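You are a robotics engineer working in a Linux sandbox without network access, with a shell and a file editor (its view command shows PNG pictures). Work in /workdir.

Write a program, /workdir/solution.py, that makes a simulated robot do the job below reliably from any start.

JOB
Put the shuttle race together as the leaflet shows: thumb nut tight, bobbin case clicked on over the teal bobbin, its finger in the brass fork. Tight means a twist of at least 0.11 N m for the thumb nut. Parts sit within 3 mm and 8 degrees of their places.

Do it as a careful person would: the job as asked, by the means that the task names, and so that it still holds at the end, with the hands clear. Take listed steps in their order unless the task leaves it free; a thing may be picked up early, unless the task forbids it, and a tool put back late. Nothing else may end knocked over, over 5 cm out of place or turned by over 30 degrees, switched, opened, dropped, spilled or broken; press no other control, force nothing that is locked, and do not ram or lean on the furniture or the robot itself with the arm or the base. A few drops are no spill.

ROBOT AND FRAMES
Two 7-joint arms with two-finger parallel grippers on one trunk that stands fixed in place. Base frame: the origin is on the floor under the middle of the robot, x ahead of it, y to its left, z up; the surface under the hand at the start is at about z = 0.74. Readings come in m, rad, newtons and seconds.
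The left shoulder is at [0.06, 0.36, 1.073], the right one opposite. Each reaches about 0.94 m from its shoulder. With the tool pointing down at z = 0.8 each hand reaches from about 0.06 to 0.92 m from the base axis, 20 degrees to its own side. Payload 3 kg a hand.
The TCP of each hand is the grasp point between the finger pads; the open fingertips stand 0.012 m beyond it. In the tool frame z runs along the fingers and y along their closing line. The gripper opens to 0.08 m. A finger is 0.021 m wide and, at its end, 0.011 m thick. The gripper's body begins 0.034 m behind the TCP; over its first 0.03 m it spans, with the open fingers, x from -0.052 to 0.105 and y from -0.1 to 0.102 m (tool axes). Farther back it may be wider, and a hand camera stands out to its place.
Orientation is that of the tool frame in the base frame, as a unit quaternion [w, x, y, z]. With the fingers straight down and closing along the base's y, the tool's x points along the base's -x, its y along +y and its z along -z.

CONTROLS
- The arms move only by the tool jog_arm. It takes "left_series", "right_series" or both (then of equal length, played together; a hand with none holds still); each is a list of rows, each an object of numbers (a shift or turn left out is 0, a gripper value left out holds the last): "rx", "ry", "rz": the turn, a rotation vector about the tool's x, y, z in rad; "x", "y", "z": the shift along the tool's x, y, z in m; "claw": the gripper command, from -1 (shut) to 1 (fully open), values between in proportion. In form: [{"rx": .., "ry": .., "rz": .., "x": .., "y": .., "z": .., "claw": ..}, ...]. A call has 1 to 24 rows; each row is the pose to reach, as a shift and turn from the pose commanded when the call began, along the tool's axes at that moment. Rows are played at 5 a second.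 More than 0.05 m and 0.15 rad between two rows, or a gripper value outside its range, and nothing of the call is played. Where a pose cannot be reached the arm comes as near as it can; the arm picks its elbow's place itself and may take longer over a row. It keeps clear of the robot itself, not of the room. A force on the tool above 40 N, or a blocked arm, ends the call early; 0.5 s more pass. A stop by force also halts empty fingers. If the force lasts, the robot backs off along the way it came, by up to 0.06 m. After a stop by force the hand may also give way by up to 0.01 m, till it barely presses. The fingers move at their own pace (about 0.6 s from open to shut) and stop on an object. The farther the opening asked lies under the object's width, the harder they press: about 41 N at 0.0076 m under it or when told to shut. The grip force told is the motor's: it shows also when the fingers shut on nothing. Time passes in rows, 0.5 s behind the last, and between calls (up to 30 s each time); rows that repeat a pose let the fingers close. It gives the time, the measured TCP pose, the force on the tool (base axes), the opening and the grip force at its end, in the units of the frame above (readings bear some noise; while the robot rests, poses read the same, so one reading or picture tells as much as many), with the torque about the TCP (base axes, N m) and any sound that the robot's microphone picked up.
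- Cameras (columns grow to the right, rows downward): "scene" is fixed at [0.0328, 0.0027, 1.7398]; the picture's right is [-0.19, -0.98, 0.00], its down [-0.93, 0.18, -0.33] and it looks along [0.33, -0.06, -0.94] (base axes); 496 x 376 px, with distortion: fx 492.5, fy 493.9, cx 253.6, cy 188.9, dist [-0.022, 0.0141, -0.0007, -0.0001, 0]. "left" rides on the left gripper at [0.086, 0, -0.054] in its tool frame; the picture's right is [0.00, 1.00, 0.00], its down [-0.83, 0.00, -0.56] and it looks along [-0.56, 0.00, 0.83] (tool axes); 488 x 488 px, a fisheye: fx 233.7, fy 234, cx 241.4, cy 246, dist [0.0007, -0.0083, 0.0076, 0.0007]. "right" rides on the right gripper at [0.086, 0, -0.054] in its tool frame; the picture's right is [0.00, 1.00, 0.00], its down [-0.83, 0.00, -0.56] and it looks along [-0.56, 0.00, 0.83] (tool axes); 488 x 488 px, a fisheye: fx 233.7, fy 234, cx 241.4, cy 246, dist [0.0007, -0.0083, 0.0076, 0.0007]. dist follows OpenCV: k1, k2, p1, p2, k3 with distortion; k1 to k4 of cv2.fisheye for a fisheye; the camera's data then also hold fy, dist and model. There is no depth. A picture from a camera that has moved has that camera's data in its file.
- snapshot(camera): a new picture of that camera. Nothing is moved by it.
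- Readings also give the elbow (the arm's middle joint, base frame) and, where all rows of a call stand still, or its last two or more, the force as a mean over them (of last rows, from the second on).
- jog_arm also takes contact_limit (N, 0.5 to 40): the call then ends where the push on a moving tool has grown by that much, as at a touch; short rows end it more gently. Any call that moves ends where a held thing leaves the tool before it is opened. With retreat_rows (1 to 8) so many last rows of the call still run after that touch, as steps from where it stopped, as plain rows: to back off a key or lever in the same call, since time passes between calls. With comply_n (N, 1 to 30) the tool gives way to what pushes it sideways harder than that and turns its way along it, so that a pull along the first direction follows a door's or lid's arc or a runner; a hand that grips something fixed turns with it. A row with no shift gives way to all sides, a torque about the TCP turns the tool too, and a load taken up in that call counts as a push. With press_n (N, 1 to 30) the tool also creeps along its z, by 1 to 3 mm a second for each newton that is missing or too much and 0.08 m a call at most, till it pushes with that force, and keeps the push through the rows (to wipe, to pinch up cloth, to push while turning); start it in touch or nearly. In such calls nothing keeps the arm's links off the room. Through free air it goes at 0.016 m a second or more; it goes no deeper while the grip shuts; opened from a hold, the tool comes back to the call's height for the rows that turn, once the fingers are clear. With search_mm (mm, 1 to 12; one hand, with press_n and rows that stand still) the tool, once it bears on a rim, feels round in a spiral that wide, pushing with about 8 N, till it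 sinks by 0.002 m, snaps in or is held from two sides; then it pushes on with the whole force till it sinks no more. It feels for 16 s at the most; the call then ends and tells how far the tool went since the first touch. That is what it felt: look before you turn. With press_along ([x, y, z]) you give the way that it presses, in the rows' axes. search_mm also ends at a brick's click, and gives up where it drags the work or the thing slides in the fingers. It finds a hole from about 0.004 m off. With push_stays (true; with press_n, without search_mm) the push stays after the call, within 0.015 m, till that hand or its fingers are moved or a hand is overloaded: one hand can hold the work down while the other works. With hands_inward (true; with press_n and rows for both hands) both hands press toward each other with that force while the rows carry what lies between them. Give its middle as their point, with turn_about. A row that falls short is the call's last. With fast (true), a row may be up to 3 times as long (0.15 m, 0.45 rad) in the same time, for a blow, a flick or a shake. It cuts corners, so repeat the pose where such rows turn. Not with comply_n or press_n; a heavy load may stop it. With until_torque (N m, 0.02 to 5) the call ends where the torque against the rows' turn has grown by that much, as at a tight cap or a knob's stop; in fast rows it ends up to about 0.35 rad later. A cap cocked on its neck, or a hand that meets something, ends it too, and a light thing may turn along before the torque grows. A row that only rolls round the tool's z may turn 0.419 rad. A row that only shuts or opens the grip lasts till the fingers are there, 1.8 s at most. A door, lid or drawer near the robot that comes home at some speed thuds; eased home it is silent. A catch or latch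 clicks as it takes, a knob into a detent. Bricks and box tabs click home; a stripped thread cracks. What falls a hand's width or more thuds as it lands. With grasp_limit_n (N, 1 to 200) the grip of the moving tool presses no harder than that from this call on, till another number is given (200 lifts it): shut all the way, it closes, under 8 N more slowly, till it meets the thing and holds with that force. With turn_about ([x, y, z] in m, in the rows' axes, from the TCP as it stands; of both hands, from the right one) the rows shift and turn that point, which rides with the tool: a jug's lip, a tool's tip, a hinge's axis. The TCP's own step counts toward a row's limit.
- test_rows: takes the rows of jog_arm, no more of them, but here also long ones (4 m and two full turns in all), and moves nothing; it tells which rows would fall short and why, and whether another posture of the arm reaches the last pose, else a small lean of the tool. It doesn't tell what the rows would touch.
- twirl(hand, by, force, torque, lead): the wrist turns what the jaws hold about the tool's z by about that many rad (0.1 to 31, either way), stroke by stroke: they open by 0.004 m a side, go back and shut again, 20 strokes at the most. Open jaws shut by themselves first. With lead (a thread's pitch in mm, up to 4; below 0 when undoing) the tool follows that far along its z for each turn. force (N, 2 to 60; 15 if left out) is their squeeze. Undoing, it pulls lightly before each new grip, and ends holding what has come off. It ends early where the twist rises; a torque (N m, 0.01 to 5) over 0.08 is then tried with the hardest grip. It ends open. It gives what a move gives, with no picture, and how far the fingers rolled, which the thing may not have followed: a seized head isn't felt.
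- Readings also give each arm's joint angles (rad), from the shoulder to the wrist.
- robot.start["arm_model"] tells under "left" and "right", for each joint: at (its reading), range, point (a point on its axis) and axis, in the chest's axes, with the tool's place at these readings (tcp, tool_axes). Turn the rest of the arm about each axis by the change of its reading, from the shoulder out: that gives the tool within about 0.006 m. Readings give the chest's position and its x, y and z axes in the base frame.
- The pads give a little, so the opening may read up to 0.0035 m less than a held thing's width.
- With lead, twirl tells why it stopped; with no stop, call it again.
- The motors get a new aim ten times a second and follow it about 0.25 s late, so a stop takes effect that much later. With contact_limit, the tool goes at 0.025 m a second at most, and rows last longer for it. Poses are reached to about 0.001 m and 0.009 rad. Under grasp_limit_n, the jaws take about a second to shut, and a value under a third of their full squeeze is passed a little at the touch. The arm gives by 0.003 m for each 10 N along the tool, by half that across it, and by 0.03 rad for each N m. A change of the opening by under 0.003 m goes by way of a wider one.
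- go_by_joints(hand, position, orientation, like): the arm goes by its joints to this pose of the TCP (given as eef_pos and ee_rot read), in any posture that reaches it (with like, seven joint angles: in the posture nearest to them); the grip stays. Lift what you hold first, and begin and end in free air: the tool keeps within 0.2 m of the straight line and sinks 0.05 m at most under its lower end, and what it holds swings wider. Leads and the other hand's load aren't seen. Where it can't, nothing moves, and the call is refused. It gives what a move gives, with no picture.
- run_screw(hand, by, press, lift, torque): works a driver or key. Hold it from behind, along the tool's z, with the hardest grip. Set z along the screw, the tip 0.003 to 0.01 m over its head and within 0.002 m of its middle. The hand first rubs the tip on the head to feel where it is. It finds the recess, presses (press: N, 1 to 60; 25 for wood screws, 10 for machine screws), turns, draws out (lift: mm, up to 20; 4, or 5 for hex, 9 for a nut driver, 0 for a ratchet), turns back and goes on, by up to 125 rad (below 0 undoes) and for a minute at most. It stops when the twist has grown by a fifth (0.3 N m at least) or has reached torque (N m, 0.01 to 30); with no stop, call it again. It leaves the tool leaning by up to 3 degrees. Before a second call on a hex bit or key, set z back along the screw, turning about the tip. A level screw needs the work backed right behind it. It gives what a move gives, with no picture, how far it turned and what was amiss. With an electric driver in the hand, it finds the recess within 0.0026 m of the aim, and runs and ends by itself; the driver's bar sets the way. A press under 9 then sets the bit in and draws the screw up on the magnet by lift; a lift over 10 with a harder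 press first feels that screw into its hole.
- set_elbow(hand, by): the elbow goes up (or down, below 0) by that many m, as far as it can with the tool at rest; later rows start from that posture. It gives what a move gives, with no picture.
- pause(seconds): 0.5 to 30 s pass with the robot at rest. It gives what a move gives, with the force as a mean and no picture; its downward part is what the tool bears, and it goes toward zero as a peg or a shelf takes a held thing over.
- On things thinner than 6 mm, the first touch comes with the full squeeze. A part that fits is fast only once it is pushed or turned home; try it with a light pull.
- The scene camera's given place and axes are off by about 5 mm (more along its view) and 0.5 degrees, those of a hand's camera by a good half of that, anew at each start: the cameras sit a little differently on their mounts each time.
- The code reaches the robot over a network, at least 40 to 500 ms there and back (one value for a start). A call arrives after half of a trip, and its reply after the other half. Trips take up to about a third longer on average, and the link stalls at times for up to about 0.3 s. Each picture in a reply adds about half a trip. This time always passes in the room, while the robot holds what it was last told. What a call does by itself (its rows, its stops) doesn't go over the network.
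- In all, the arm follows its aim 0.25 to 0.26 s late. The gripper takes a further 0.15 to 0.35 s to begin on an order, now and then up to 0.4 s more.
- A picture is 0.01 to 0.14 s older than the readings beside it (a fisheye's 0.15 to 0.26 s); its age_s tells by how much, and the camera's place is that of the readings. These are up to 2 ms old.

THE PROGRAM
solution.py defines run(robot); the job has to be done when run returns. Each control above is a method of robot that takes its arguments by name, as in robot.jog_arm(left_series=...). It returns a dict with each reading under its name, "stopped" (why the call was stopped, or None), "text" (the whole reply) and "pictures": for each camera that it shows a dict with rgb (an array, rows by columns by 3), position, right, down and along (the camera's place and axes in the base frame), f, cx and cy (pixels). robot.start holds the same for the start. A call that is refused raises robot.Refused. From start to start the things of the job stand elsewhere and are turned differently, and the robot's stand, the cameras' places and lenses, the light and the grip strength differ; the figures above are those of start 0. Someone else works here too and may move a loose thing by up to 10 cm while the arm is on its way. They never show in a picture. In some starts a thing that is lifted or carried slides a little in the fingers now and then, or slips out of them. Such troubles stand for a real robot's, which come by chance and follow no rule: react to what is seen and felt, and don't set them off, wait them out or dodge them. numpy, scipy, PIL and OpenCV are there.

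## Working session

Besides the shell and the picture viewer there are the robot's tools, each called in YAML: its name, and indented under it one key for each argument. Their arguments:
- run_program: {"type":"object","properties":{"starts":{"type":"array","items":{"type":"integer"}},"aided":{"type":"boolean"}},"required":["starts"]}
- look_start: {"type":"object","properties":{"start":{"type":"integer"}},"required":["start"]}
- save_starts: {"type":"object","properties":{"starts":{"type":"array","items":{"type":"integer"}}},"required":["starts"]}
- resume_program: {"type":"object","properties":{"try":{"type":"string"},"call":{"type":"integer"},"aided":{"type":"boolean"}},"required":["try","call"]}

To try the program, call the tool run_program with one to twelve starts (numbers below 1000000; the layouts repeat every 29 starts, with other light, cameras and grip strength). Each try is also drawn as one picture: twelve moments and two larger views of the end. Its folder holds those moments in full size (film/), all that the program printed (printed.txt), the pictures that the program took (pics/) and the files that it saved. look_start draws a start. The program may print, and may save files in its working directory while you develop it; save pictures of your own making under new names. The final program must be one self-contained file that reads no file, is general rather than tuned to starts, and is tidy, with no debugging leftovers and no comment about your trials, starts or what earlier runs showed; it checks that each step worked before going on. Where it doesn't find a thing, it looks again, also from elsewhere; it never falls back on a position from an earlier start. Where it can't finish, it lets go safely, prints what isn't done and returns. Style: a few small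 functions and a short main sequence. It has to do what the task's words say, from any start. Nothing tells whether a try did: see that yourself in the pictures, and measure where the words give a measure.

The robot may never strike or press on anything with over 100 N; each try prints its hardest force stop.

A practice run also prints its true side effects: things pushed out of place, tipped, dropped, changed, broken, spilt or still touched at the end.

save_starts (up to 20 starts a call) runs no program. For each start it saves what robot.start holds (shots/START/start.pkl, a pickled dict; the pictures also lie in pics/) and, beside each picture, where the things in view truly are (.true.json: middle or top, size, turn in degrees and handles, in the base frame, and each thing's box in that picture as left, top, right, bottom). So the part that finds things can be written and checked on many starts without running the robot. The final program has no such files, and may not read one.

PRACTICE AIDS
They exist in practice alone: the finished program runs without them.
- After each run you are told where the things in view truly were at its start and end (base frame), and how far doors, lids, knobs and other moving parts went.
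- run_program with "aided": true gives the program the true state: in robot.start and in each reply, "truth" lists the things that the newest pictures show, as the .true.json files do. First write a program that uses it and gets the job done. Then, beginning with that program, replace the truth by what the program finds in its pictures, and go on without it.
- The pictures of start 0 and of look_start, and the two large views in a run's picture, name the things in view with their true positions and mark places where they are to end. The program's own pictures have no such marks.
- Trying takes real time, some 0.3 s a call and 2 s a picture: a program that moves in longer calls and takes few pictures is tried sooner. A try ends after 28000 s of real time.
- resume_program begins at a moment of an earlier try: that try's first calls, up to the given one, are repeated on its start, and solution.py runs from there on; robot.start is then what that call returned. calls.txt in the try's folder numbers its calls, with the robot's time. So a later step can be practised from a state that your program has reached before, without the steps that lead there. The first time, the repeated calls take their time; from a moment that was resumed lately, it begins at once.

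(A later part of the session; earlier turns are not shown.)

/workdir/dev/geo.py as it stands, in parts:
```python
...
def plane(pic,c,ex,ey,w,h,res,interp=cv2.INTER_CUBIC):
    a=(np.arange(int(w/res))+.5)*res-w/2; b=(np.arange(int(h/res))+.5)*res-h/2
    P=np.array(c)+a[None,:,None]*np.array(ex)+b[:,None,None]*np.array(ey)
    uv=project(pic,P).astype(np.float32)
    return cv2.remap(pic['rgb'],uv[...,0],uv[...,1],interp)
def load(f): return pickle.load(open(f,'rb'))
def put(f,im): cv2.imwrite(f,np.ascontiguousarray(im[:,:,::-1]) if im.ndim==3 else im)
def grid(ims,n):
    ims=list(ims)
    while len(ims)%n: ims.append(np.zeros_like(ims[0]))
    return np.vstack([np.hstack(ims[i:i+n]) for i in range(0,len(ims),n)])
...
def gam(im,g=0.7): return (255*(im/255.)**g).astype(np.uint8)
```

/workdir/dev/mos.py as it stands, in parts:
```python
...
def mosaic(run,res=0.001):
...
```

View /workdir/view/a.png

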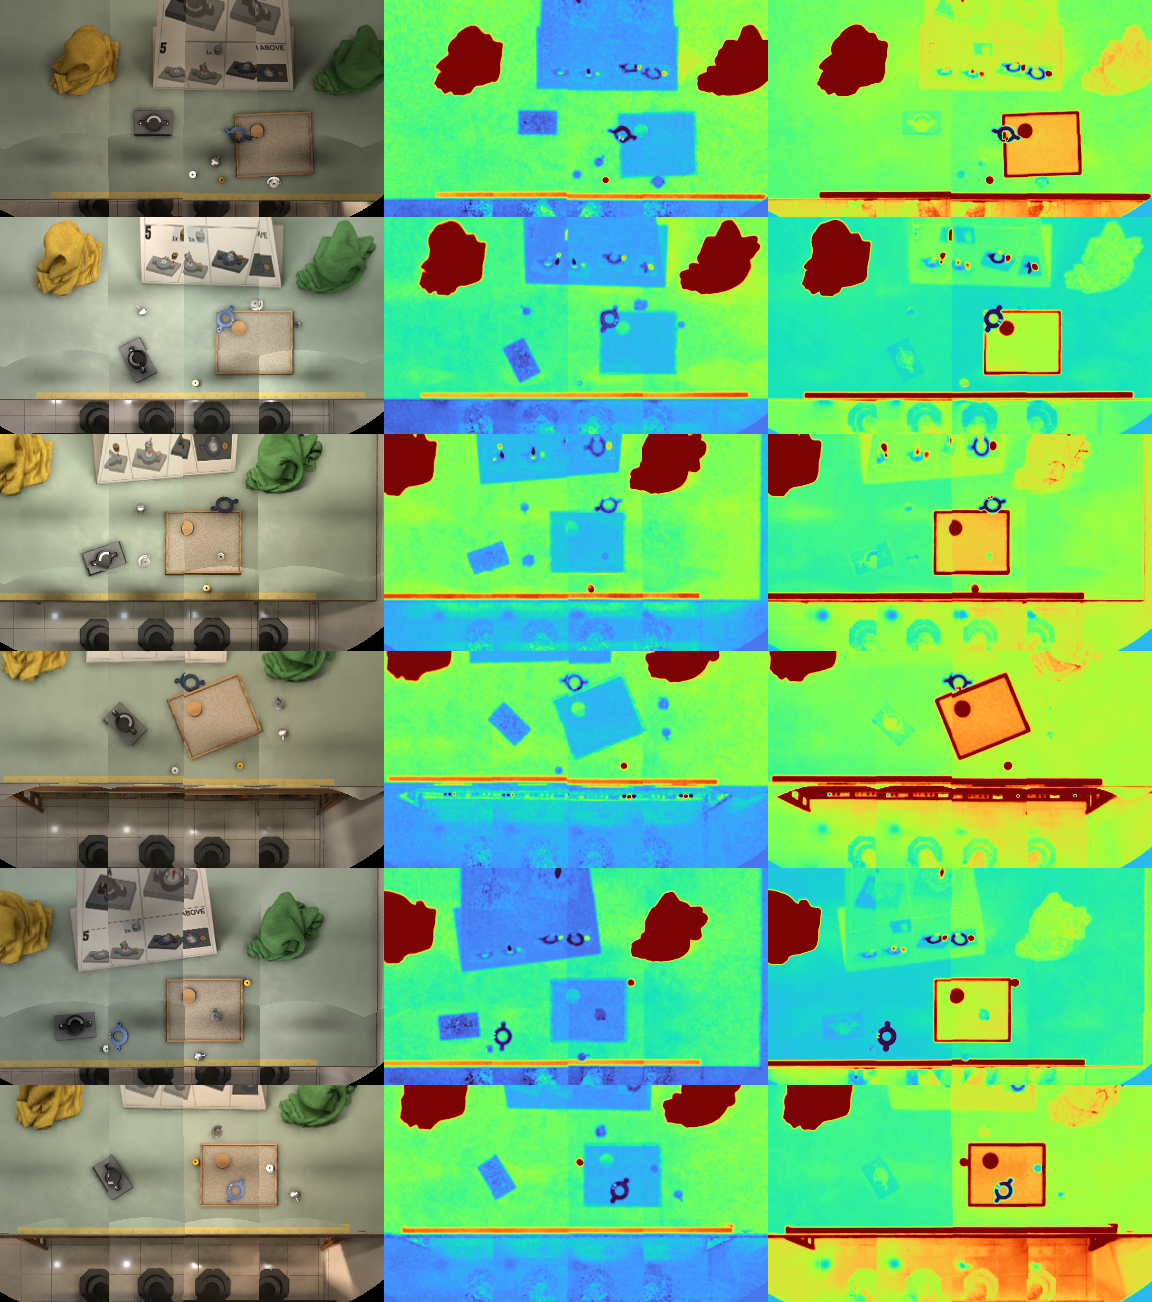

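```bash
cd /workdir; ls; ls dev; cat dev/lib0.py; cat dev/geo.py
```

```text
data
dev
pics
runs
shots
solution.py
start0
view
X.pkl
col.py
collect.py
fit0.py
geo.py
layouts.txt
leaf.py
lib0.py
measure.py
mos.py
parts.py
parts2.py
sheet.py
import numpy as np, cv2, pickle, json
from scipy.spatial.transform import Rotation as Rot

CAM_POS = np.array([0.086, 0, -0.054])
DOWN = np.diag([-1.0, 1.0, -1.0])

def rz(a): return Rot.from_rotvec([0, 0, a]).as_matrix()
def ry(a): return Rot.from_rotvec([0, a, 0]).as_matrix()
def rx(a): return Rot.from_rotvec([a, 0, 0]).as_matrix()
def quat(R):
    q = Rot.from_matrix(R).as_quat(); return [float(q[3]), *map(float, q[:3])]
def mat(q): return Rot.from_quat([q[1], q[2], q[3], q[0]]).as_matrix()

class Arm:
    def __init__(s, robot, side):
        s.robot, s.side = robot, side
        s.take(robot.start)
    def take(s, r):
        s.r = r
        s.p = np.array(r[s.side + '_eef_pos']); s.R = mat(r[s.side + '_ee_rot'])
        s.w = r[s.side + '_gripper_width']; s.F = np.array(r[s.side + '_wrist_force'])
        return r
    def go(s, p, R, **k):
        return s.take(s.robot.go_by_joints(hand=s.side, position=[float(v) for v in p], orientation=quat(R), **k))
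    def rows(s, p, R, step=0.04, turn=0.14, claw=None):
        d = s.R.T @ (np.array(p) - s.p); rv = Rot.from_matrix(s.R.T @ R).as_rotvec()
        n = int(max(1, np.ceil(np.linalg.norm(d) / step), np.ceil(np.linalg.norm(rv) / turn)))
        out = []
        for i in range(1, n + 1):
            row = dict(zip(['x', 'y', 'z', 'rx', 'ry', 'rz'], map(float, np.r_[d, rv] * i / n)))
            if claw is not None: row['claw'] = claw
            out.append(row)
        return out
    def jog(s, rows, **k):
        return s.take(s.robot.jog_arm(**{s.side + '_series': rows}, **k))
    def move(s, p, R=None, step=0.04, claw=None, **k):
        R = s.R if R is None else R
        rows = s.rows(p, R, step, claw=claw)
        while len(rows) > 24:
            s.jog(rows[:20], **k); rows = s.rows(p, R, step, claw=claw)
        return s.jog(rows, **k)
    def snap(s):
        r = s.robot.snapshot(camera=s.side); s.last = r; return r['pictures'][s.side]

def save(name, pic, **extra):
    cv2.imwrite(name + '.png', pic['rgb'][:, :, ::-1])
    pickle.dump(dict(pic, **extra), open(name + '.pkl', 'wb'))
import numpy as np, cv2, pickle
def project(pic, P):
    P=np.asarray(P,float); d=P-pic['position']
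    x=d@pic['right']; y=d@pic['down']; z=d@pic['along']
    k=pic['dist']
    if pic['model']=='fisheye':
        r=np.hypot(x,y)+1e-12; t=np.arctan2(r,z); t2=t*t
        s=t*(1+t2*(k[0]+t2*(k[1]+t2*(k[2]+t2*k[3]))))/r
        u,v=x*s,y*s
    else:
        a,b=x/z,y/z; r2=a*a+b*b; s=1+r2*(k[0]+r2*(k[1]+r2*k[4]))
        u=a*s+2*k[2]*a*b+k[3]*(r2+2*a*a); v=b*s+k[2]*(r2+2*b*b)+2*k[3]*a*b
    return np.stack([pic['f']*u+pic['cx'],pic['fy']*v+pic['cy']],-1)
def plane(pic,c,ex,ey,w,h,res,interp=cv2.INTER_CUBIC):
    a=(np.arange(int(w/res))+.5)*res-w/2; b=(np.arange(int(h/res))+.5)*res-h/2
    P=np.array(c)+a[None,:,None]*np.array(ex)+b[:,None,None]*np.array(ey)
    uv=project(pic,P).astype(np.float32)
    return cv2.remap(pic['rgb'],uv[...,0],uv[...,1],interp)
def load(f): return pickle.load(open(f,'rb'))
def put(f,im): cv2.imwrite(f,np.ascontiguousarray(im[:,:,::-1]) if im.ndim==3 else im)
def grid(ims,n):
    ims=list(ims)
    while len(ims)%n: ims.append(np.zeros_like(ims[0]))
    return np.vstack([np.hstack(ims[i:i+n]) for i in range(0,len(ims),n)])
def aim(pic,c,half,n=400,interp=cv2.INTER_CUBIC):
    """virtual pinhole view toward c; half = half width in m at c"""
    c=np.array(c,float); a=c-pic['position']; a/=np.linalg.norm(a)
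    ex=-pic['right']-(-pic['right']@a)*a; ex/=np.linalg.norm(ex); ey=np.cross(a,ex)
    return plane(pic,c,ex,ey,2*half,2*half,2*half/n*0.99999,interp)
def gam(im,g=0.7): return (255*(im/255.)**g).astype(np.uint8)
```

```bash
cd /workdir; cat dev/fit0.py; cat dev/layouts.txt | head -80; cat solution.py
```

```text
import sys; sys.path.insert(0,'dev')
from geo import *
from lib0 import rz,ry,rx,Rot
from scipy.optimize import least_squares
from scipy import ndimage as ndi
MM=1e-3
def arc(r1,z0,z1,r0=0,a0=0,a1=360,x=0,y=0): return ('arc',x,y,r0,r1,np.radians(a0),np.radians(a1),z0,z1)
def box(x0,x1,y0,y1,z0,z1): return ('box',x0,x1,y0,y1,z0,z1)
def inside(solids,P):
    x,y,z=P[...,0],P[...,1],P[...,2]; hit=np.zeros(x.shape,bool)
    for s in solids:
        h=(z>s[-2])&(z<s[-1])
        if s[0]=='box': h&=(x>s[1])&(x<s[2])&(y>s[3])&(y<s[4])
        else:
            r=np.hypot(x-s[1],y-s[2]); h&=(r>=s[3])&(r<s[4])
            if s[6]-s[5]<6.28: h&=(np.arctan2(y-s[2],x-s[1])-s[5])%(2*np.pi)<s[6]-s[5]
        hit|=h
    return hit
def edges(solids,nom,eye):
    P,T=[],[]
    def line(a,b,L):
        a,b=np.array(a,float),np.array(b,float); n=max(2,int(L/0.8)); t=(np.arange(n)+.5)[:,None]/n
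        P.append(a+(b-a)*t); T.append(np.tile((b-a)/np.linalg.norm(b-a),(n,1)))
    for s,q in zip(solids,nom):
        z0,z1=s[-2:]; H=q[-1]-q[-2]; cs=[]
        if s[0]=='box':
            cs=[(s[1],s[3]),(s[2],s[3]),(s[2],s[4]),(s[1],s[4])]; Ls=[q[2]-q[1],q[4]-q[3]]*2
            for z in (z0,z1):
                for i in range(4): line([*cs[i],z],[*cs[(i+1)%4],z],Ls[i])
        else:
            _,x,y,r0,r1,a0,a1,_,_=s
            pol=lambda r,a:(x+r*np.cos(a),y+r*np.sin(a))
            for z in (z0,z1):
                for r,rq in ((r0,q[3]),(r1,q[4])):
                    if rq==0: continue
                    n=max(16,int(rq*(q[6]-q[5])/0.8)); a=a0+(a1-a0)*(np.arange(n)+.5)/n
                    P.append(np.c_[(*pol(r,a),np.full(n,z))]); T.append(np.c_[-np.sin(a),np.cos(a),0*a])
                if q[6]-q[5]<6.28:
                    for a in (a0,a1): line([*pol(r0,a),z],[*pol(r1,a),z],q[4]-q[3])
            if q[6]-q[5]<6.28: cs=[pol(r,a) for r in (r0,r1) for a in (a0,a1)]
        for c in cs: line([*c,z0],[*c,z1],H)
    n0=sum(map(len,P)); ok=[]
    for s,q in zip(solids,nom):
        if s[0]=='arc':
            _,x,y,r0,r1,a0,a1,z0,z1=s
            b=np.arctan2(eye[1]-y,eye[0]-x); d=np.hypot(eye[1]-y,eye[0]-x)
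            for sg in (-1,1):
                a=b+sg*np.arccos(min(r1/max(d,1e-6),1)); c=(x+r1*np.cos(a),y+r1*np.sin(a))
                line([*c,z0],[*c,z1],q[-1]-q[-2]); ok+= [d>r1+15 and (a-a0)%(2*np.pi)<a1-a0]*len(P[-1])
    return np.vstack(P),np.vstack(T),n0,np.array(ok,bool)
def visible(solids,P,T,n0,ok,eye):
    u=np.cross(T,[0.0,0,1]); vert=np.linalg.norm(u,axis=1)<.5
    u[vert]=[1,0,0]; v=np.cross(T,u)
    a=np.arange(12)*np.pi/6+0.26
    occ=inside(solids,P[:,None]+0.25*(np.cos(a)[None,:,None]*u[:,None]+np.sin(a)[None,:,None]*v[:,None])).sum(1)
    keep=(occ<5)|((occ>7)&(occ<11)); keep[n0:]=ok&(occ[n0:]<8)
    d=eye-P; d/=np.linalg.norm(d,axis=1)[:,None]
    t=np.r_[np.arange(0.3,6,0.4),np.arange(6,60,0.8)]
    sh=[s[:-2]+(s[-2]+.02,s[-1]-.02) for s in solids]
    blocked=inside(sh,P[:,None]+d[:,None]*t[None,:,None]+0).any(1)
    blocked[n0:]=inside(sh,P[n0:,None]+d[n0:,None]*t[None,6:,None]).any(1)
    return keep&~blocked
def mount(pic,c):
    A=np.c_[pic['right'],pic['down'],pic['along']]
    B=A@Rot.from_rotvec(np.array(c[3:6])*0.01).as_matrix()
    q=dict(pic,position=pic['position']+A@np.array(c[:3])*MM,right=B[:,0],down=B[:,1],along=B[:,2])
    if len(c)>6: q['f']=pic['f']*(1+c[6]*0.01); q['fy']=pic['fy']*(1+c[6]*0.01)
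    return q
def search(img,uv,n,reach):
    t=np.arange(-reach-1,reach+1.01,0.25)
    xy=(uv[:,None]+t[None,:,None]*n[:,None])
    prof=np.stack([ndi.map_coordinates(img[...,c],[xy[...,1],xy[...,0]],order=3,prefilter=False) for c in range(3)],-1)
    g=np.linalg.norm(prof[:,4:]-prof[:,:-4],axis=-1); t=t[2:-2]
    peak=np.zeros(g.shape,bool); peak[:,1:-1]=(g[:,1:-1]>g[:,:-2])&(g[:,1:-1]>=g[:,2:])
    sc=np.where(peak,g/(g+15)*np.exp(-0.5*(t/(0.7*reach))**2),0)
    i=np.clip(sc.argmax(1),1,len(t)-2); r=np.arange(len(i))
    a,b,c=g[r,i-1],g[r,i],g[r,i+1]
    off=t[i]+0.25*np.clip(0.5*(a-c)/np.minimum(a-2*b+c,-1e-6),-1,1)
    return off,np.where(sc.max(1)>0,b**2/(b**2+64),0)
def draw(pic,solids,R,t,half,n=450):
    eye=R.T@(pic['position']-t)/MM
    P,T,n0,ok=edges(solids,solids,eye); P=P[visible(solids,P,T,n0,ok,eye)]
    c=t+R@(P.min(0)+P.max(0))/2*MM
    im=gam(aim(pic,c,half,n)).copy()
    a=c-pic['position']; D=np.linalg.norm(a); a/=D
    ex=-pic['right']-(-pic['right']@a)*a; ex/=np.linalg.norm(ex); ey=np.cross(a,ex)
    W=P*MM@R.T+t-pic['position']; W=W*(D/(W@a))[:,None]
    for x,y in zip(W@ex,W@ey): cv2.circle(im,(int((x/half+1)*n/2*16-8),int((y/half+1)*n/2*16-8)),14,(255,0,0),-1,cv2.LINE_AA,4)
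    return im
0 cam [0.0328 0.0027 1.7398] (376, 496, 3) 492.5 L [0.6106, 0.2901, 1.0726] R [0.5169, -0.2537, 1.0495] (488, 488, 3) 233.7 fisheye [0.0, 0.0, 1.073]
     bobbin case [0.373, -0.096, 0.749] [0.025, 0.036, 0.018] -127.0 0 [0.74, 0.758]
     leaflet [0.683, -0.118, 0.873] [0.42, 0.193, 0.265] -90.0 0 [0.74, 1.005]
     race ring [0.453, -0.161, 0.757] [0.088, 0.054, 0.013] 71.0 7 [0.745, 0.77]
     shuttle hook [0.309, -0.269, 0.749] [0.042, 0.035, 0.018] -90.0 0 [0.74, 0.758]
     shuttle parts tray [0.424, -0.268, 0.747] [0.23, 0.19, 0.015] -88.0 0 [0.74, 0.755]
     shuttle race [0.485, 0.091, 0.761] [0.116, 0.072, 0.043] 89.0 0 [0.74, 0.783]
     teal bobbin [0.332, -0.028, 0.746] [0.02, 0.019, 0.012] 93.0 0 [0.74, 0.751]
     thumb nut [0.317, -0.113, 0.748] [0.02, 0.02, 0.016] -129.0 0 [0.74, 0.756]
1 cam [0.3986 0.9343 1.2195] (376, 496, 3) 492.5 L [0.5607, 0.0032, 0.9905] R [0.4745, -0.4286, 1.078] (488, 488, 3) 233.7 fisheye [-0.0, -0.0, 1.0728]
     bobbin case [0.511, -0.334, 0.755] [0.025, 0.036, 0.018] 46.0 0 [0.746, 0.764]
     leaflet [0.813, -0.154, 0.873] [0.42, 0.193, 0.265] -99.0 0 [0.74, 1.005]
     race ring [0.49, 0.071, 0.746] [0.088, 0.054, 0.013] -139.0 0 [0.74, 0.753]
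     shuttle hook [0.647, -0.209, 0.749] [0.042, 0.035, 0.018] -94.0 0 [0.74, 0.757]
     shuttle parts tray [0.525, -0.26, 0.747] [0.23, 0.19, 0.015] -90.0 0 [0.74, 0.755]
     shuttle race [0.605, -0.077, 0.761] [0.116, 0.072, 0.043] -8.0 0 [0.74, 0.783]
     teal bobbin [0.606, -0.385, 0.746] [0.02, 0.019, 0.012] -108.0 0 [0.74, 0.751]
     thumb nut [0.635, -0.319, 0.748] [0.02, 0.02, 0.016] -35.0 0 [0.74, 0.756]
2 cam [-0.0222  0.8515  1.3857] (376, 496, 3) 492.5 L [0.5215, 0.2271, 1.0498] R [0.574, -0.2276, 1.0904] (488, 488, 3) 233.7 fisheye [0.0002, -0.0001, 1.0729]
     bobbin case [0.516, -0.344, 0.749] [0.025, 0.036, 0.018] 176.0 0 [0.74, 0.758]
     leaflet [0.806, -0.072, 0.873] [0.42, 0.193, 0.265] -92.0 0 [0.74, 1.005]
     race ring [0.468, 0.131, 0.746] [0.088, 0.054, 0.013] -88.0 0 [0.74, 0.753]
     shuttle hook [0.629, 0.013, 0.749] [0.042, 0.035, 0.018] -20.0 0 [0.74, 0.757]
     shuttle parts tray [0.48, -0.204, 0.747] [0.23, 0.19, 0.015] -89.0 0 [0.74, 0.755]
     shuttle race [0.481, 0.012, 0.761] [0.116, 0.072, 0.043] 160.0 0 [0.74, 0.783]
     teal bobbin [0.65, -0.106, 0.746] [0.02, 0.019, 0.012] 116.0 0 [0.74, 0.751]
     thumb nut [0.534, 0.12, 0.748] [0.02, 0.02, 0.016] 28.0 0 [0.74, 0.756]
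3 cam [ 0.2456 -0.0484  1.752 ] (376, 496, 3) 445.5 L [0.5875, 0.2501, 1.0222] R [0.54, -0.2807, 1.0061] (488, 488, 3) 233.7 fisheye [0.0, -0.0001, 1.073]
     bobbin case [0.669, -0.352, 0.749] [0.025, 0.036, 0.018] -171.0 0 [0.74, 0.758]
     leaflet [0.817, -0.069, 0.873] [0.42, 0.193, 0.265] -83.0 0 [0.74, 1.005]
     race ring [0.614, -0.208, 0.755] [0.088, 0.054, 0.013] -104.0 19 [0.736, 0.774]
     shuttle hook [0.493, -0.248, 0.755] [0.042, 0.035, 0.018] 127.0 0 [0.746, 0.763]
     shuttle parts tray [0.515, -0.274, 0.747] [0.23, 0.19, 0.015] -85.0 0 [0.74, 0.755]
     shuttle race [0.457, -0.014, 0.761] [0.116, 0.072, 0.043] 140.0 0 [0.74, 0.783]
     teal bobbin [0.627, -0.11, 0.746] [0.02, 0.019, 0.012] 4.0 0 [0.74, 0.751]
     thumb nut [0.581, -0.002, 0.748] [0.02, 0.02, 0.016] 7.0 0 [0.74, 0.756]
4 cam [0.0733 0.8436 1.2532] (376, 496, 3) 492.5 L [0.4476, 0.5135, 1.0612] R [0.5442, -0.0021, 1.0085] (488, 488, 3) 233.7 fisheye [-0.0001, 0.0001, 1.073]
     bobbin case [0.592, 0.092, 0.749] [0.025, 0.036, 0.018] -14.0 0 [0.74, 0.758]
     leaflet [0.766, 0.082, 0.873] [0.42, 0.193, 0.265] -81.0 0 [0.74, 1.005]
     race ring [0.524, 0.004, 0.759] [0.088, 0.054, 0.013] 166.0 7 [0.746, 0.772]
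     shuttle hook [0.395, -0.196, 0.749] [0.042, 0.035, 0.018] -32.0 0 [0.74, 0.757]
     shuttle parts tray [0.44, -0.04, 0.747] [0.23, 0.19, 0.015] -92.0 0 [0.74, 0.755]
     shuttle race [0.468, 0.323, 0.761] [0.116, 0.072, 0.043] 174.0 0 [0.74, 0.783]
     teal bobbin [0.421, 0.135, 0.746] [0.02, 0.019, 0.012] 168.0 0 [0.74, 0.751]
     thumb nut [0.507, 0.135, 0.748] [0.02, 0.02, 0.016] 0.0 0 [0.74, 0.756]
5 cam [0.2821 0.7309 1.1544] (376, 496, 3) 456.0 L [0.6045, 0.2339, 1.0108] R [0.5712, -0.267, 1.0173] (488, 488, 3) 233.7 fisheye [-0.0002, -0.0001, 1.073]
     bobbin case [0.571, 0.13, 0.749] [0.025, 0.036, 0.018] -43.0 0 [0.74, 0.758]
     leaflet [0.744, -0.084, 0.873] [0.42, 0.193, 0.265] -92.0 0 [0.74, 1.005]
     race ring [0.545, -0.122, 0.759] [0.088, 0.054, 0.013] 151.0 4 [0.75, 0.769]
     shuttle hook [0.589, -0.216, 0.749] [0.042, 0.035, 0.018] 126.0 0 [0.74, 0.757]
     shuttle parts tray [0.475, -0.21, 0.747] [0.23, 0.19, 0.015] -90.0 0 [0.74, 0.755]
     shuttle race [0.421, 0.14, 0.761] [0.116, 0.072, 0.043] -153.0 0 [0.74, 0.783]
     teal bobbin [0.527, -0.339, 0.746] [0.02, 0.019, 0.012] -35.0 0 [0.74, 0.751]
     thumb nut [0.352, -0.036, 0.748] [0.02, 0.02, 0.016] -69.0 0 [0.74, 0.756]
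6 cam [0.0508 0.567  1.1924] (376, 496, 3) 492.5 L [0.4792, 0.2032, 1.0721] R [0.5876, -0.224, 1.0317] (488, 488, 3) 233.7 fisheye [0.0001, 0.0, 1.0729]
     bobbin case [0.495, -0.112, 0.75] [0.025, 0.036, 0.018] -4.0 90 [0.731, 0.769]
     leaflet [0.756, -0.114, 0.873] [0.42, 0.193, 0.265] -92.0 0 [0.74, 1.005]
     race ring [0.533, -0.245, 0.76] [0.088, 0.054, 0.013] -46.0 4 [0.75, 0.77]
     shuttle hook [0.466, -0.435, 0.749] [0.042, 0.035, 0.018] -26.0 0 [0.74, 0.757]
     shuttle parts tray [0.475, -0.26, 0.747] [0.23, 0.19, 0.015] -90.0 0 [0.74, 0.755]
     shuttle race [0.406, 0.001, 0.761] [0.116, 0.072, 0.043] -71.0 0 [0.74, 0.783]
     teal bobbin [0.59, -0.042, 0.746] [0.02, 0.019, 0.012] -72.0 0 [0.74, 0.751]
     thumb nut [0.498, -0.07, 0.748] [0.02, 0.02, 0.016] -176.0 0 [0.74, 0.756]
7 cam [0.1889 0.8332 1.1047] (376, 496, 3) 492.3 L [0.4839, 0.2659, 1.0039] R [0.5641, -0.1423, 1.0546] (488, 488, 3) 233.7 fisheye [0.0002, -0.0001, 1.0731]
     bobbin case [0.624, 0.131, 0.749] [0.025, 0.036, 0.018] 94.0 0 [0.74, 0.758]
     leaflet [0.815, 0.062, 0.873] [0.42, 0.193, 0.265] -85.0 0 [0.74, 1.005]
     race ring [0.638, -0.125, 0.753] [0.088, 0.054, 0.013] -70.0 15 [0.737, 0.77]
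     shuttle hook [0.47, 0.119, 0.749] [0.042, 0.035, 0.018] -49.0 0 [0.74, 0.757]
     shuttle parts tray [0.525, -0.06, 0.747] [0.23, 0.19, 0.015] -90.0 0 [0.74, 0.755]
     shuttle race [0.478, 0.239, 0.761] [0.116, 0.072, 0.043] 109.0 0 [0.74, 0.783]
     teal bobbin [0.483, -0.115, 0.752] [0.02, 0.019, 0.012] 154.0 0 [0.746, 0.757]
     thumb nut [0.384, -0.072, 0.748] [0.02, 0.02, 0.016] 179.0 0 [0.74, 0.756]
8 cam [0.2342 0.6655 1.0411] (376, 496, 3) 465.2 L [0.5452, 0.1441, 1.0893] R [0.4721, -0.2842, 1.0124] (488, 488, 3) 233.7 fisheye [0.0001, -0.0001, 1.073]
     bobbin case [0.29, -0.272, 0.749] [0.025, 0.036, 0.018] 49.0 0 [0.74, 0.758]
     leaflet [0.709, -0.073, 0.873] [0.42, 0.193, 0.265] -91.0 0 [0.74, 1.005]
     race ring [0.308, -0.036, 0.746] [0.088, 0.054, 0.013] 100.0 0 [0.74, 0.753]
     shuttle hook [0.543, -0.03, 0.749] [0.042, 0.035, 0.018] -175.0 0 [0.74, 0.757]
     shuttle parts tray [0.425, -0.21, 0.747] [0.23, 0.19, 0.015] -90.0 0 [0.74, 0.755]
     shuttle race [0.479, 0.08, 0.761] [0.116, 0.072, 0.043] 104.0 0 [0.74, 0.783]
     teal bobbin [0.369, 0.131, 0.746] [0.02, 0.019, 0.012] -142.0 0 [0.74, 0.751]
import numpy as np, cv2, pickle, json
from scipy.spatial.transform import Rotation as Rot

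CAM_POS = np.array([0.086, 0, -0.054])
DOWN = np.diag([-1.0, 1.0, -1.0])

def rz(a): return Rot.from_rotvec([0, 0, a]).as_matrix()
def ry(a): return Rot.from_rotvec([0, a, 0]).as_matrix()
def rx(a): return Rot.from_rotvec([a, 0, 0]).as_matrix()
def quat(R):
    q = Rot.from_matrix(R).as_quat(); return [float(q[3]), *map(float, q[:3])]
def mat(q): return Rot.from_quat([q[1], q[2], q[3], q[0]]).as_matrix()

class Arm:
    def __init__(s, robot, side):
        s.robot, s.side = robot, side
        s.take(robot.start)
    def take(s, r):
        s.r = r
        s.p = np.array(r[s.side + '_eef_pos']); s.R = mat(r[s.side + '_ee_rot'])
        s.w = r[s.side + '_gripper_width']; s.F = np.array(r[s.side + '_wrist_force'])
        return r
    def go(s, p, R, **k):
        return s.take(s.robot.go_by_joints(hand=s.side, position=[float(v) for v in p], orientation=quat(R), **k))
    def rows(s, p, R, step=0.04, turn=0.14, claw=None):
        d = s.R.T @ (np.array(p) - s.p); rv = Rot.from_matrix(s.R.T @ R).as_rotvec()
        n = int(max(1, np.ceil(np.linalg.norm(d) / step), np.ceil(np.linalg.norm(rv) / turn)))
        out = []
        for i in range(1, n + 1):
            row = dict(zip(['x', 'y', 'z', 'rx', 'ry', 'rz'], map(float, np.r_[d, rv] * i / n)))
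            if claw is not None: row['claw'] = claw
            out.append(row)
        return out
    def jog(s, rows, **k):
        return s.take(s.robot.jog_arm(**{s.side + '_series': rows}, **k))
    def move(s, p, R=None, step=0.04, claw=None, **k):
        R = s.R if R is None else R
        rows = s.rows(p, R, step, claw=claw)
        while len(rows) > 24:
            s.jog(rows[:20], **k); rows = s.rows(p, R, step, claw=claw)
        return s.jog(rows, **k)
    def snap(s):
        r = s.robot.snapshot(camera=s.side); s.last = r; return r['pictures'][s.side]

def save(name, pic, **extra):
    cv2.imwrite(name + '.png', pic['rgb'][:, :, ::-1])
    pickle.dump(dict(pic, **extra), open(name + '.pkl', 'wb'))

def hull():
    pts = [[x, y, z] for x in (-0.052, 0.035) for y in np.linspace(-0.102, 0.102, 7) for z in (-0.034, -0.1)]
    pts += [[0.11, y, -0.034] for y in (-0.02, 0.02)] + [[x, y, 0.012] for x in (-0.01, 0.01) for y in (-0.055, 0.055)]
    return np.array(pts)

def clearance(T, p, R):
    P = hull() @ R.T + p; d = [1.0]
    for n, t in T.items():
        if n == 'leaflet':
            q = (P - np.r_[t['centre'][:2], 0.74]) @ rz(np.radians(t['yaw'] + 90))
            front = -(q[:, 0] + 0.0965) * 0.87 + q[:, 2] * 0.5
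            d.append(np.maximum(front, np.abs(q[:, 1]) - 0.21).min())
        elif 'corners' in t:
            d.append(np.maximum(np.linalg.norm(P[:, :2] - t['centre'][:2], axis=1) - 0.1, P[:, 2] - t['top_z']).min())
    return min(d)

def run(robot):
    T = {t['name']: t for t in robot.start['truth']}
    A = Arm(robot, 'right'); L = Arm(robot, 'left')
    def snap(arm, name):
        robot.pause(seconds=0.5)
        pic = arm.snap(); T.update({t['name']: t for t in arm.last['truth']})
        pickle.dump(dict(pic, truth=dict(T), side=arm.side, tcp=arm.p, R=arm.R), open(name + '.pkl', 'wb'))
    def go(arm, p, R):
        half = Rot.from_matrix(R @ arm.R.T).as_rotvec()
        yaw = lambda R: np.arctan2(-R[1, 0], -R[0, 0])
        if abs(yaw(R) - yaw(arm.R)) > 2.5: arm.move((arm.p + p) / 2, rz((yaw(R) + yaw(arm.R)) / 2) @ DOWN)
        arm.move(p, R)
    k = 0
    for arm in (A, L): arm.move(np.r_[arm.p[:2], 1.06])
    A.move([0.45, -0.5, 1.06])
    for arm, sg in ((L, 1), (A, -1)):
        for x, y, z, tilt in [(0.52, 0.34, 1.08, 0), (0.52, 0.11, 1.08, 0), (0.32, 0.11, 0.97, 10), (0.32, 0.34, 0.97, 10)]:
            R = ry(np.radians(tilt)) @ DOWN
            arm.move(np.array([x, sg * y, z]) - R @ CAM_POS, R); snap(arm, f'survey{k}'); k += 1
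        if arm is L: arm.move([0.3, 0.6, 1.05], DOWN)
    for name in ['shuttle race', 'shuttle hook', 'race ring', 'bobbin case', 'thumb nut', 'teal bobbin']:
        for again in range(2):
            c = np.array(T[name]['centre']); bearing = np.arctan2(c[1] + 0.36, c[0] - 0.06)
            best = []
            for dy in np.radians(np.arange(-135, 136, 15)):
                R = rz(bearing + dy) @ DOWN; p = np.r_[c[:2], 0.87] - R @ CAM_POS
                far = np.hypot(p[0] - 0.06, p[1] + 0.36)
                best.append((min(clearance(T, p, R), 0.03) - 0.003 * abs(dy) - max(0, far - 0.76), p, R))
            s, p, R = max(best, key=lambda b: b[0])
            if not again:
                A.move(np.r_[A.p[:2], 0.9]); go(A, np.array([0.42, A.p[1], 0.93]), A.R); go(A, np.array([0.42, p[1], 0.93]), R)
            A.move(np.r_[p[:2], 0.88], R); A.move(p, R); snap(A, name.split()[1])
            if np.linalg.norm(np.array(T[name]['centre']) - c) < 0.005: break
            print('  moved', c, T[name]['centre'])
```

```bash
cd /workdir; cat dev/mos.py; cat dev/col.py; ls view | head -80; ls data/0; ls runs | tail -8; cat dev/measure.py | head -80
```

```text
import sys; sys.path.insert(0,'dev')
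from geo import *
def mosaic(run,res=0.001):
    X,Y=np.meshgrid(np.arange(0.85,0.2,-res),np.arange(0.55,-0.6,-res),indexing='ij')
    P=np.stack([X,Y,0*X+0.748],-1); best=np.zeros(X.shape); out=np.zeros(X.shape+(3,),np.uint8)
    for k in range(8):
        p=load(f'{run}/survey{k}.pkl'); uv=project(p,P).astype(np.float32)
        d=P-p['position']; r=np.linalg.norm(d,axis=-1)
        w=(-d[...,2]/r)**2/r*(np.hypot(uv[...,0]-244,uv[...,1]-244)<238)*(uv[...,1]<295)
        im=cv2.remap(p['rgb'],uv[...,0],uv[...,1],cv2.INTER_CUBIC); m=w>best; out[m]=im[m]; best[m]=w[m]
    return out
if __name__=='__main__':
    put('view/a.png',cv2.resize(grid([gam(mosaic(f'runs/011_start{s}'),0.8) for s in (3,4,5,6)],2),None,fx=0.8,fy=0.8,interpolation=cv2.INTER_AREA))
from mos import *
ims=[]
for s in (0,5,7,12,14,21):
    m=mosaic(f'data/{s}',0.003); L=np.log(cv2.GaussianBlur(m.astype(np.float32),(0,0),0.7)+4)
    g=L[...,1]-(L[...,0]+L[...,2])/2; w=L[...,0]-L[...,2]
    f=lambda x,a,b: cv2.applyColorMap(np.clip((x-a)/(b-a)*255,0,255).astype(np.uint8),cv2.COLORMAP_TURBO)[:,:,::-1]
    ims+=[m,f(g,-0.05,0.3),f(w,-0.2,0.6)]
put('view/a.png',grid(ims,3))
a.png
b.png
bobbin.png
case.png
hook.png
leafA.png
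leafB.png
nut.png
race.png
ring.png
scene0.png
scene1.png
scene2.png
bobbin.pkl
case.pkl
hook.pkl
nut.pkl
race.pkl
ring.pkl
survey0.pkl
survey1.pkl
survey2.pkl
survey3.pkl
survey4.pkl
survey5.pkl
survey6.pkl
survey7.pkl
013_start21
013_start22
013_start23
013_start24
013_start25
013_start26
013_start27
013_start28
from fit0 import *
import glob,json
D=dict(
 race=dict(px=58,py=36,pz0=2,pz=14,R=26.5,Ri=21.5,top=27,floor=22,dr=14.7,dz=26.8,da0=186,da1=354,bx=42,by=6,bz=26.8,sx=37,sr=2.5,pin=34,stud=42),
 hook=dict(dr=13.5,dz=1.5,r0=13,r1=21,a0=6,a1=174,fz=5,w0=13,w1=14.6,b0=20,b1=160,wz=14,pr=2.5,pz=16),
 ring=dict(R=26.5,Ri=16,t=4,ex=37,er=7,eh=3,nw=4.5,f0=3.2,f1=7.2,g0=18.5,g1=25,fz=11),
 case=dict(R=12.3,z=16,fw=1.6,fl=24,f0=12.5,f1=15.5,lx=9.5,ly=3,lz=17.7),
 nut=dict(R=10,h=2.5,k0=6,z=16,n=6.5,c=8,cz=1.5),
 bobbin=dict(R=10,h=2.8,t=0.6,z=11.5,r=9.3))
def make(k,d):
    class O: pass
    o=O(); o.__dict__=d
    if k=='race': return [box(-o.px,o.px,-o.py,o.py,o.pz0,o.pz),arc(o.R,o.pz,o.floor),arc(o.R,o.floor,o.top,o.Ri),arc(o.Ri,o.floor,o.dz,o.dr,o.da0,o.da1),
        box(-o.bx,-25,-o.by,o.by,o.pz,o.bz),box(25,o.bx,-o.by,o.by,o.pz,o.bz),arc(o.sr,o.bz,o.pin,x=-o.sx),arc(o.sr,o.bz,o.stud,x=o.sx)]
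    if k=='hook': return [arc(o.dr,0,o.dz),arc(o.r1,0,o.fz,o.r0,o.a0,o.a1),arc(o.w1,o.fz,o.wz,o.w0,o.b0,o.b1),arc(o.pr,o.dz,o.pz)]
    if k=='ring': return [arc(o.R,0,o.t,o.Ri),arc(o.er,0,o.t,o.eh,x=o.ex),arc(o.er,0,o.t,o.eh,x=-o.ex),box(24,33,-o.nw,o.nw,0,o.t),box(-33,-24,-o.nw,o.nw,0,o.t),box(o.f0,o.f1,o.g0,o.g1,o.t,o.fz),box(-o.f1,-o.f0,o.g0,o.g1,o.t,o.fz)]
    if k=='case': return [arc(o.R,0,o.z),box(-o.fw,o.fw,10,o.fl,o.f0,o.f1),box(-o.lx,o.lx,-o.ly,o.ly,o.lz-0.8,o.lz)]
    if k=='nut': return [arc(o.R,o.k0,o.z,o.h),arc(o.n,o.cz,o.k0,2.5),arc(o.c,0,o.cz,2.5)]
    if k=='bobbin': return [arc(o.R,o.z-o.t,o.z,o.h),arc(o.r,o.t,o.z-o.t,o.h),arc(o.R,0,o.t,o.h)]
NAME=dict(race='shuttle race',hook='shuttle hook',ring='race ring',case='bobbin case',nut='thumb nut',bobbin='teal bobbin')
OFF=dict(hook=3.75,case=5.8)
views=[];X={}
for run in ['006_start22','008_start8']:
    X['cam',run]=np.zeros(7)
    for k in D:
        for f in sorted(glob.glob(f'runs/{run}/{k}?.pkl')):
            p=load(f); t=p['truth'][NAME[k]]
            if np.linalg.norm(p['position']-t['centre'])>0.14 or f.endswith('start22/race1.pkl') or f.endswith('start8/nut1.pkl'): continue
            p['img']=np.stack([ndi.spline_filter(ndi.gaussian_filter(p['rgb'][...,c].astype(float),0.5)) for c in range(3)],-1)
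            views.append((run,k,p)); yaw=np.radians(t['yaw'])
            c=np.array(t['centre'])-rz(yaw)@[0,OFF.get(k,0)*MM,0]
            X['pose',run,k]=np.array([c[0]/MM,c[1]/MM,yaw*30]); p['z']=t['foot_top_z'][0]
for k in D: X['dim',k]=np.array(list(D[k].values()),float)
X0={k:v.copy() for k,v in X.items()}
try: X.update(pickle.load(open('dev/X.pkl','rb')))
except Exception: pass
def state(v,X):
    run,k,p=v; q=X['pose',run,k]
    return mount(p,X['cam',run]),make(k,dict(zip(D[k],X['dim',k]))),rz(q[2]/30),np.array([q[0]*MM,q[1]*MM,p['z']])
def proj(v,X,eye=None):
    pic,S,R,t=state(v,X)
    if eye is None: eye=R.T@(pic['position']-t)/MM
    P,T,n0,ok=edges(S,make(v[1],D[v[1]]),eye)
    return project(pic,P*MM@R.T+t),(P,T,n0,ok,eye,S,pic,R,t)
keys=list(X); idx={}; n=0
for k in keys: idx[k]=np.arange(n,n+len(X[k])); n+=len(X[k])
for it,(reach,free) in enumerate([(8,0),(8,0),(6,0),(6,0),(4,0),(4,1),(3,1),(3,1),(2,1),(2,1),(1.5,1),(1.5,1)][int(sys.argv[1]):]):
    H=np.zeros((n,n)); g=np.zeros(n); rep=[]
    for v in views:
        uv,(P,T,n0,ok,eye,S,pic,R,t)=proj(v,X)
        m=visible(S,P,T,n0,ok,eye)&(np.hypot(uv[:,0]-244,uv[:,1]-244)<235)
        tan=project(pic,(P+0.2*T)*MM@R.T+t)-uv; L=np.linalg.norm(tan,axis=1); m&=L>0.1
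        nr=(tan/np.maximum(L,1e-9)[:,None])[:,::-1]*[1,-1]
        off,w=search(v[2]['img'],uv[m],nr[m],reach); w=w/(1+(off/(0.3*reach))**2)
        J=[];I=[]
        for key in [('cam',v[0]),('pose',v[0],v[1])]+([('dim',v[1])] if free else []):
            for i in range(len(X[key])):
                Y=dict(X); Y[key]=X[key].copy(); Y[key][i]+=0.01
                J.append(((proj(v,Y,eye)[0]-uv)*nr).sum(1)[m]/0.01); I.append(idx[key][i])
        J=np.array(J).T; H[np.ix_(I,I)]+=J.T@(J*w[:,None]); g[I]+=J.T@(w*off)
        Jp=J[:,7:9]; rep.append((v[1],np.linalg.solve(Jp.T@(Jp*w[:,None]),Jp.T@(w*off)).round(2)))
    for k in keys:
        pw={'cam':np.array([.1,.1,.1,3,3,3,300]),'pose':1e-3,'dim':2.}[k[0]]
        H[idx[k],idx[k]]+=pw; g[idx[k]]-=pw*(X[k]-X0[k])
    d=np.linalg.solve(H,g)
    for k in keys: X[k]=X[k]+d[idx[k]]
    print(it,reach,np.abs(d).max().round(3),np.std([r[1] for r in rep],0))
pickle.dump(X,open('dev/X.pkl','wb'))
for k in keys:
    print(k,{a:round(float(b),2) for a,b in zip(D[k[1]],X[k])} if k[0]=='dim' else (X[k]-X0[k]).round(2))
ims=[]
for k in D:
    vs=[v for v in views if v[1]==k]
    for v in [vs[1 if k=='race' else 0],vs[-4],vs[-2],vs[-1]]: ims.append(draw(*state(v,X),dict(race=.06,ring=.048,nut=.016,bobbin=.016).get(k,.025),400))
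put('view/a.png',grid(ims[:12],4));put('view/b.png',grid(ims[12:],4))
```

View /workdir/start0/pics/000_scene.png

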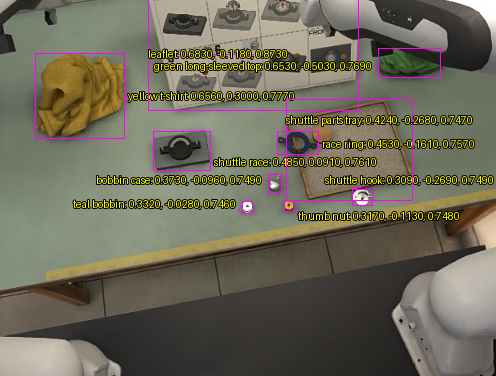

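```bash
cd /workdir; cat > dev/v1.py <<'E'
from mos import *
NAME=dict(race='shuttle race',hook='shuttle hook',ring='race ring',case='bobbin case',nut='thumb nut',bobbin='teal bobbin')
ims=[]
for s in (0,3,6,14,21):
    for k,n in NAME.items():
        p=load(f'data/{s}/{k}.pkl'); c=p['truth'][n]['centre']
        h=dict(race=.075,ring=.055).get(k,.032)
        ims.append(gam(plane(p,c,[0,-1,0],[-1,0,0],2*h,2*h,2*h/220*0.99999),0.8))
put('view/a.png',grid(ims,6))
put('view/b.png',grid([gam(mosaic(f'data/{s}'),0.8) for s in (5,14)],1))
E
python3 dev/v1.py
```

```text
(no output)
```

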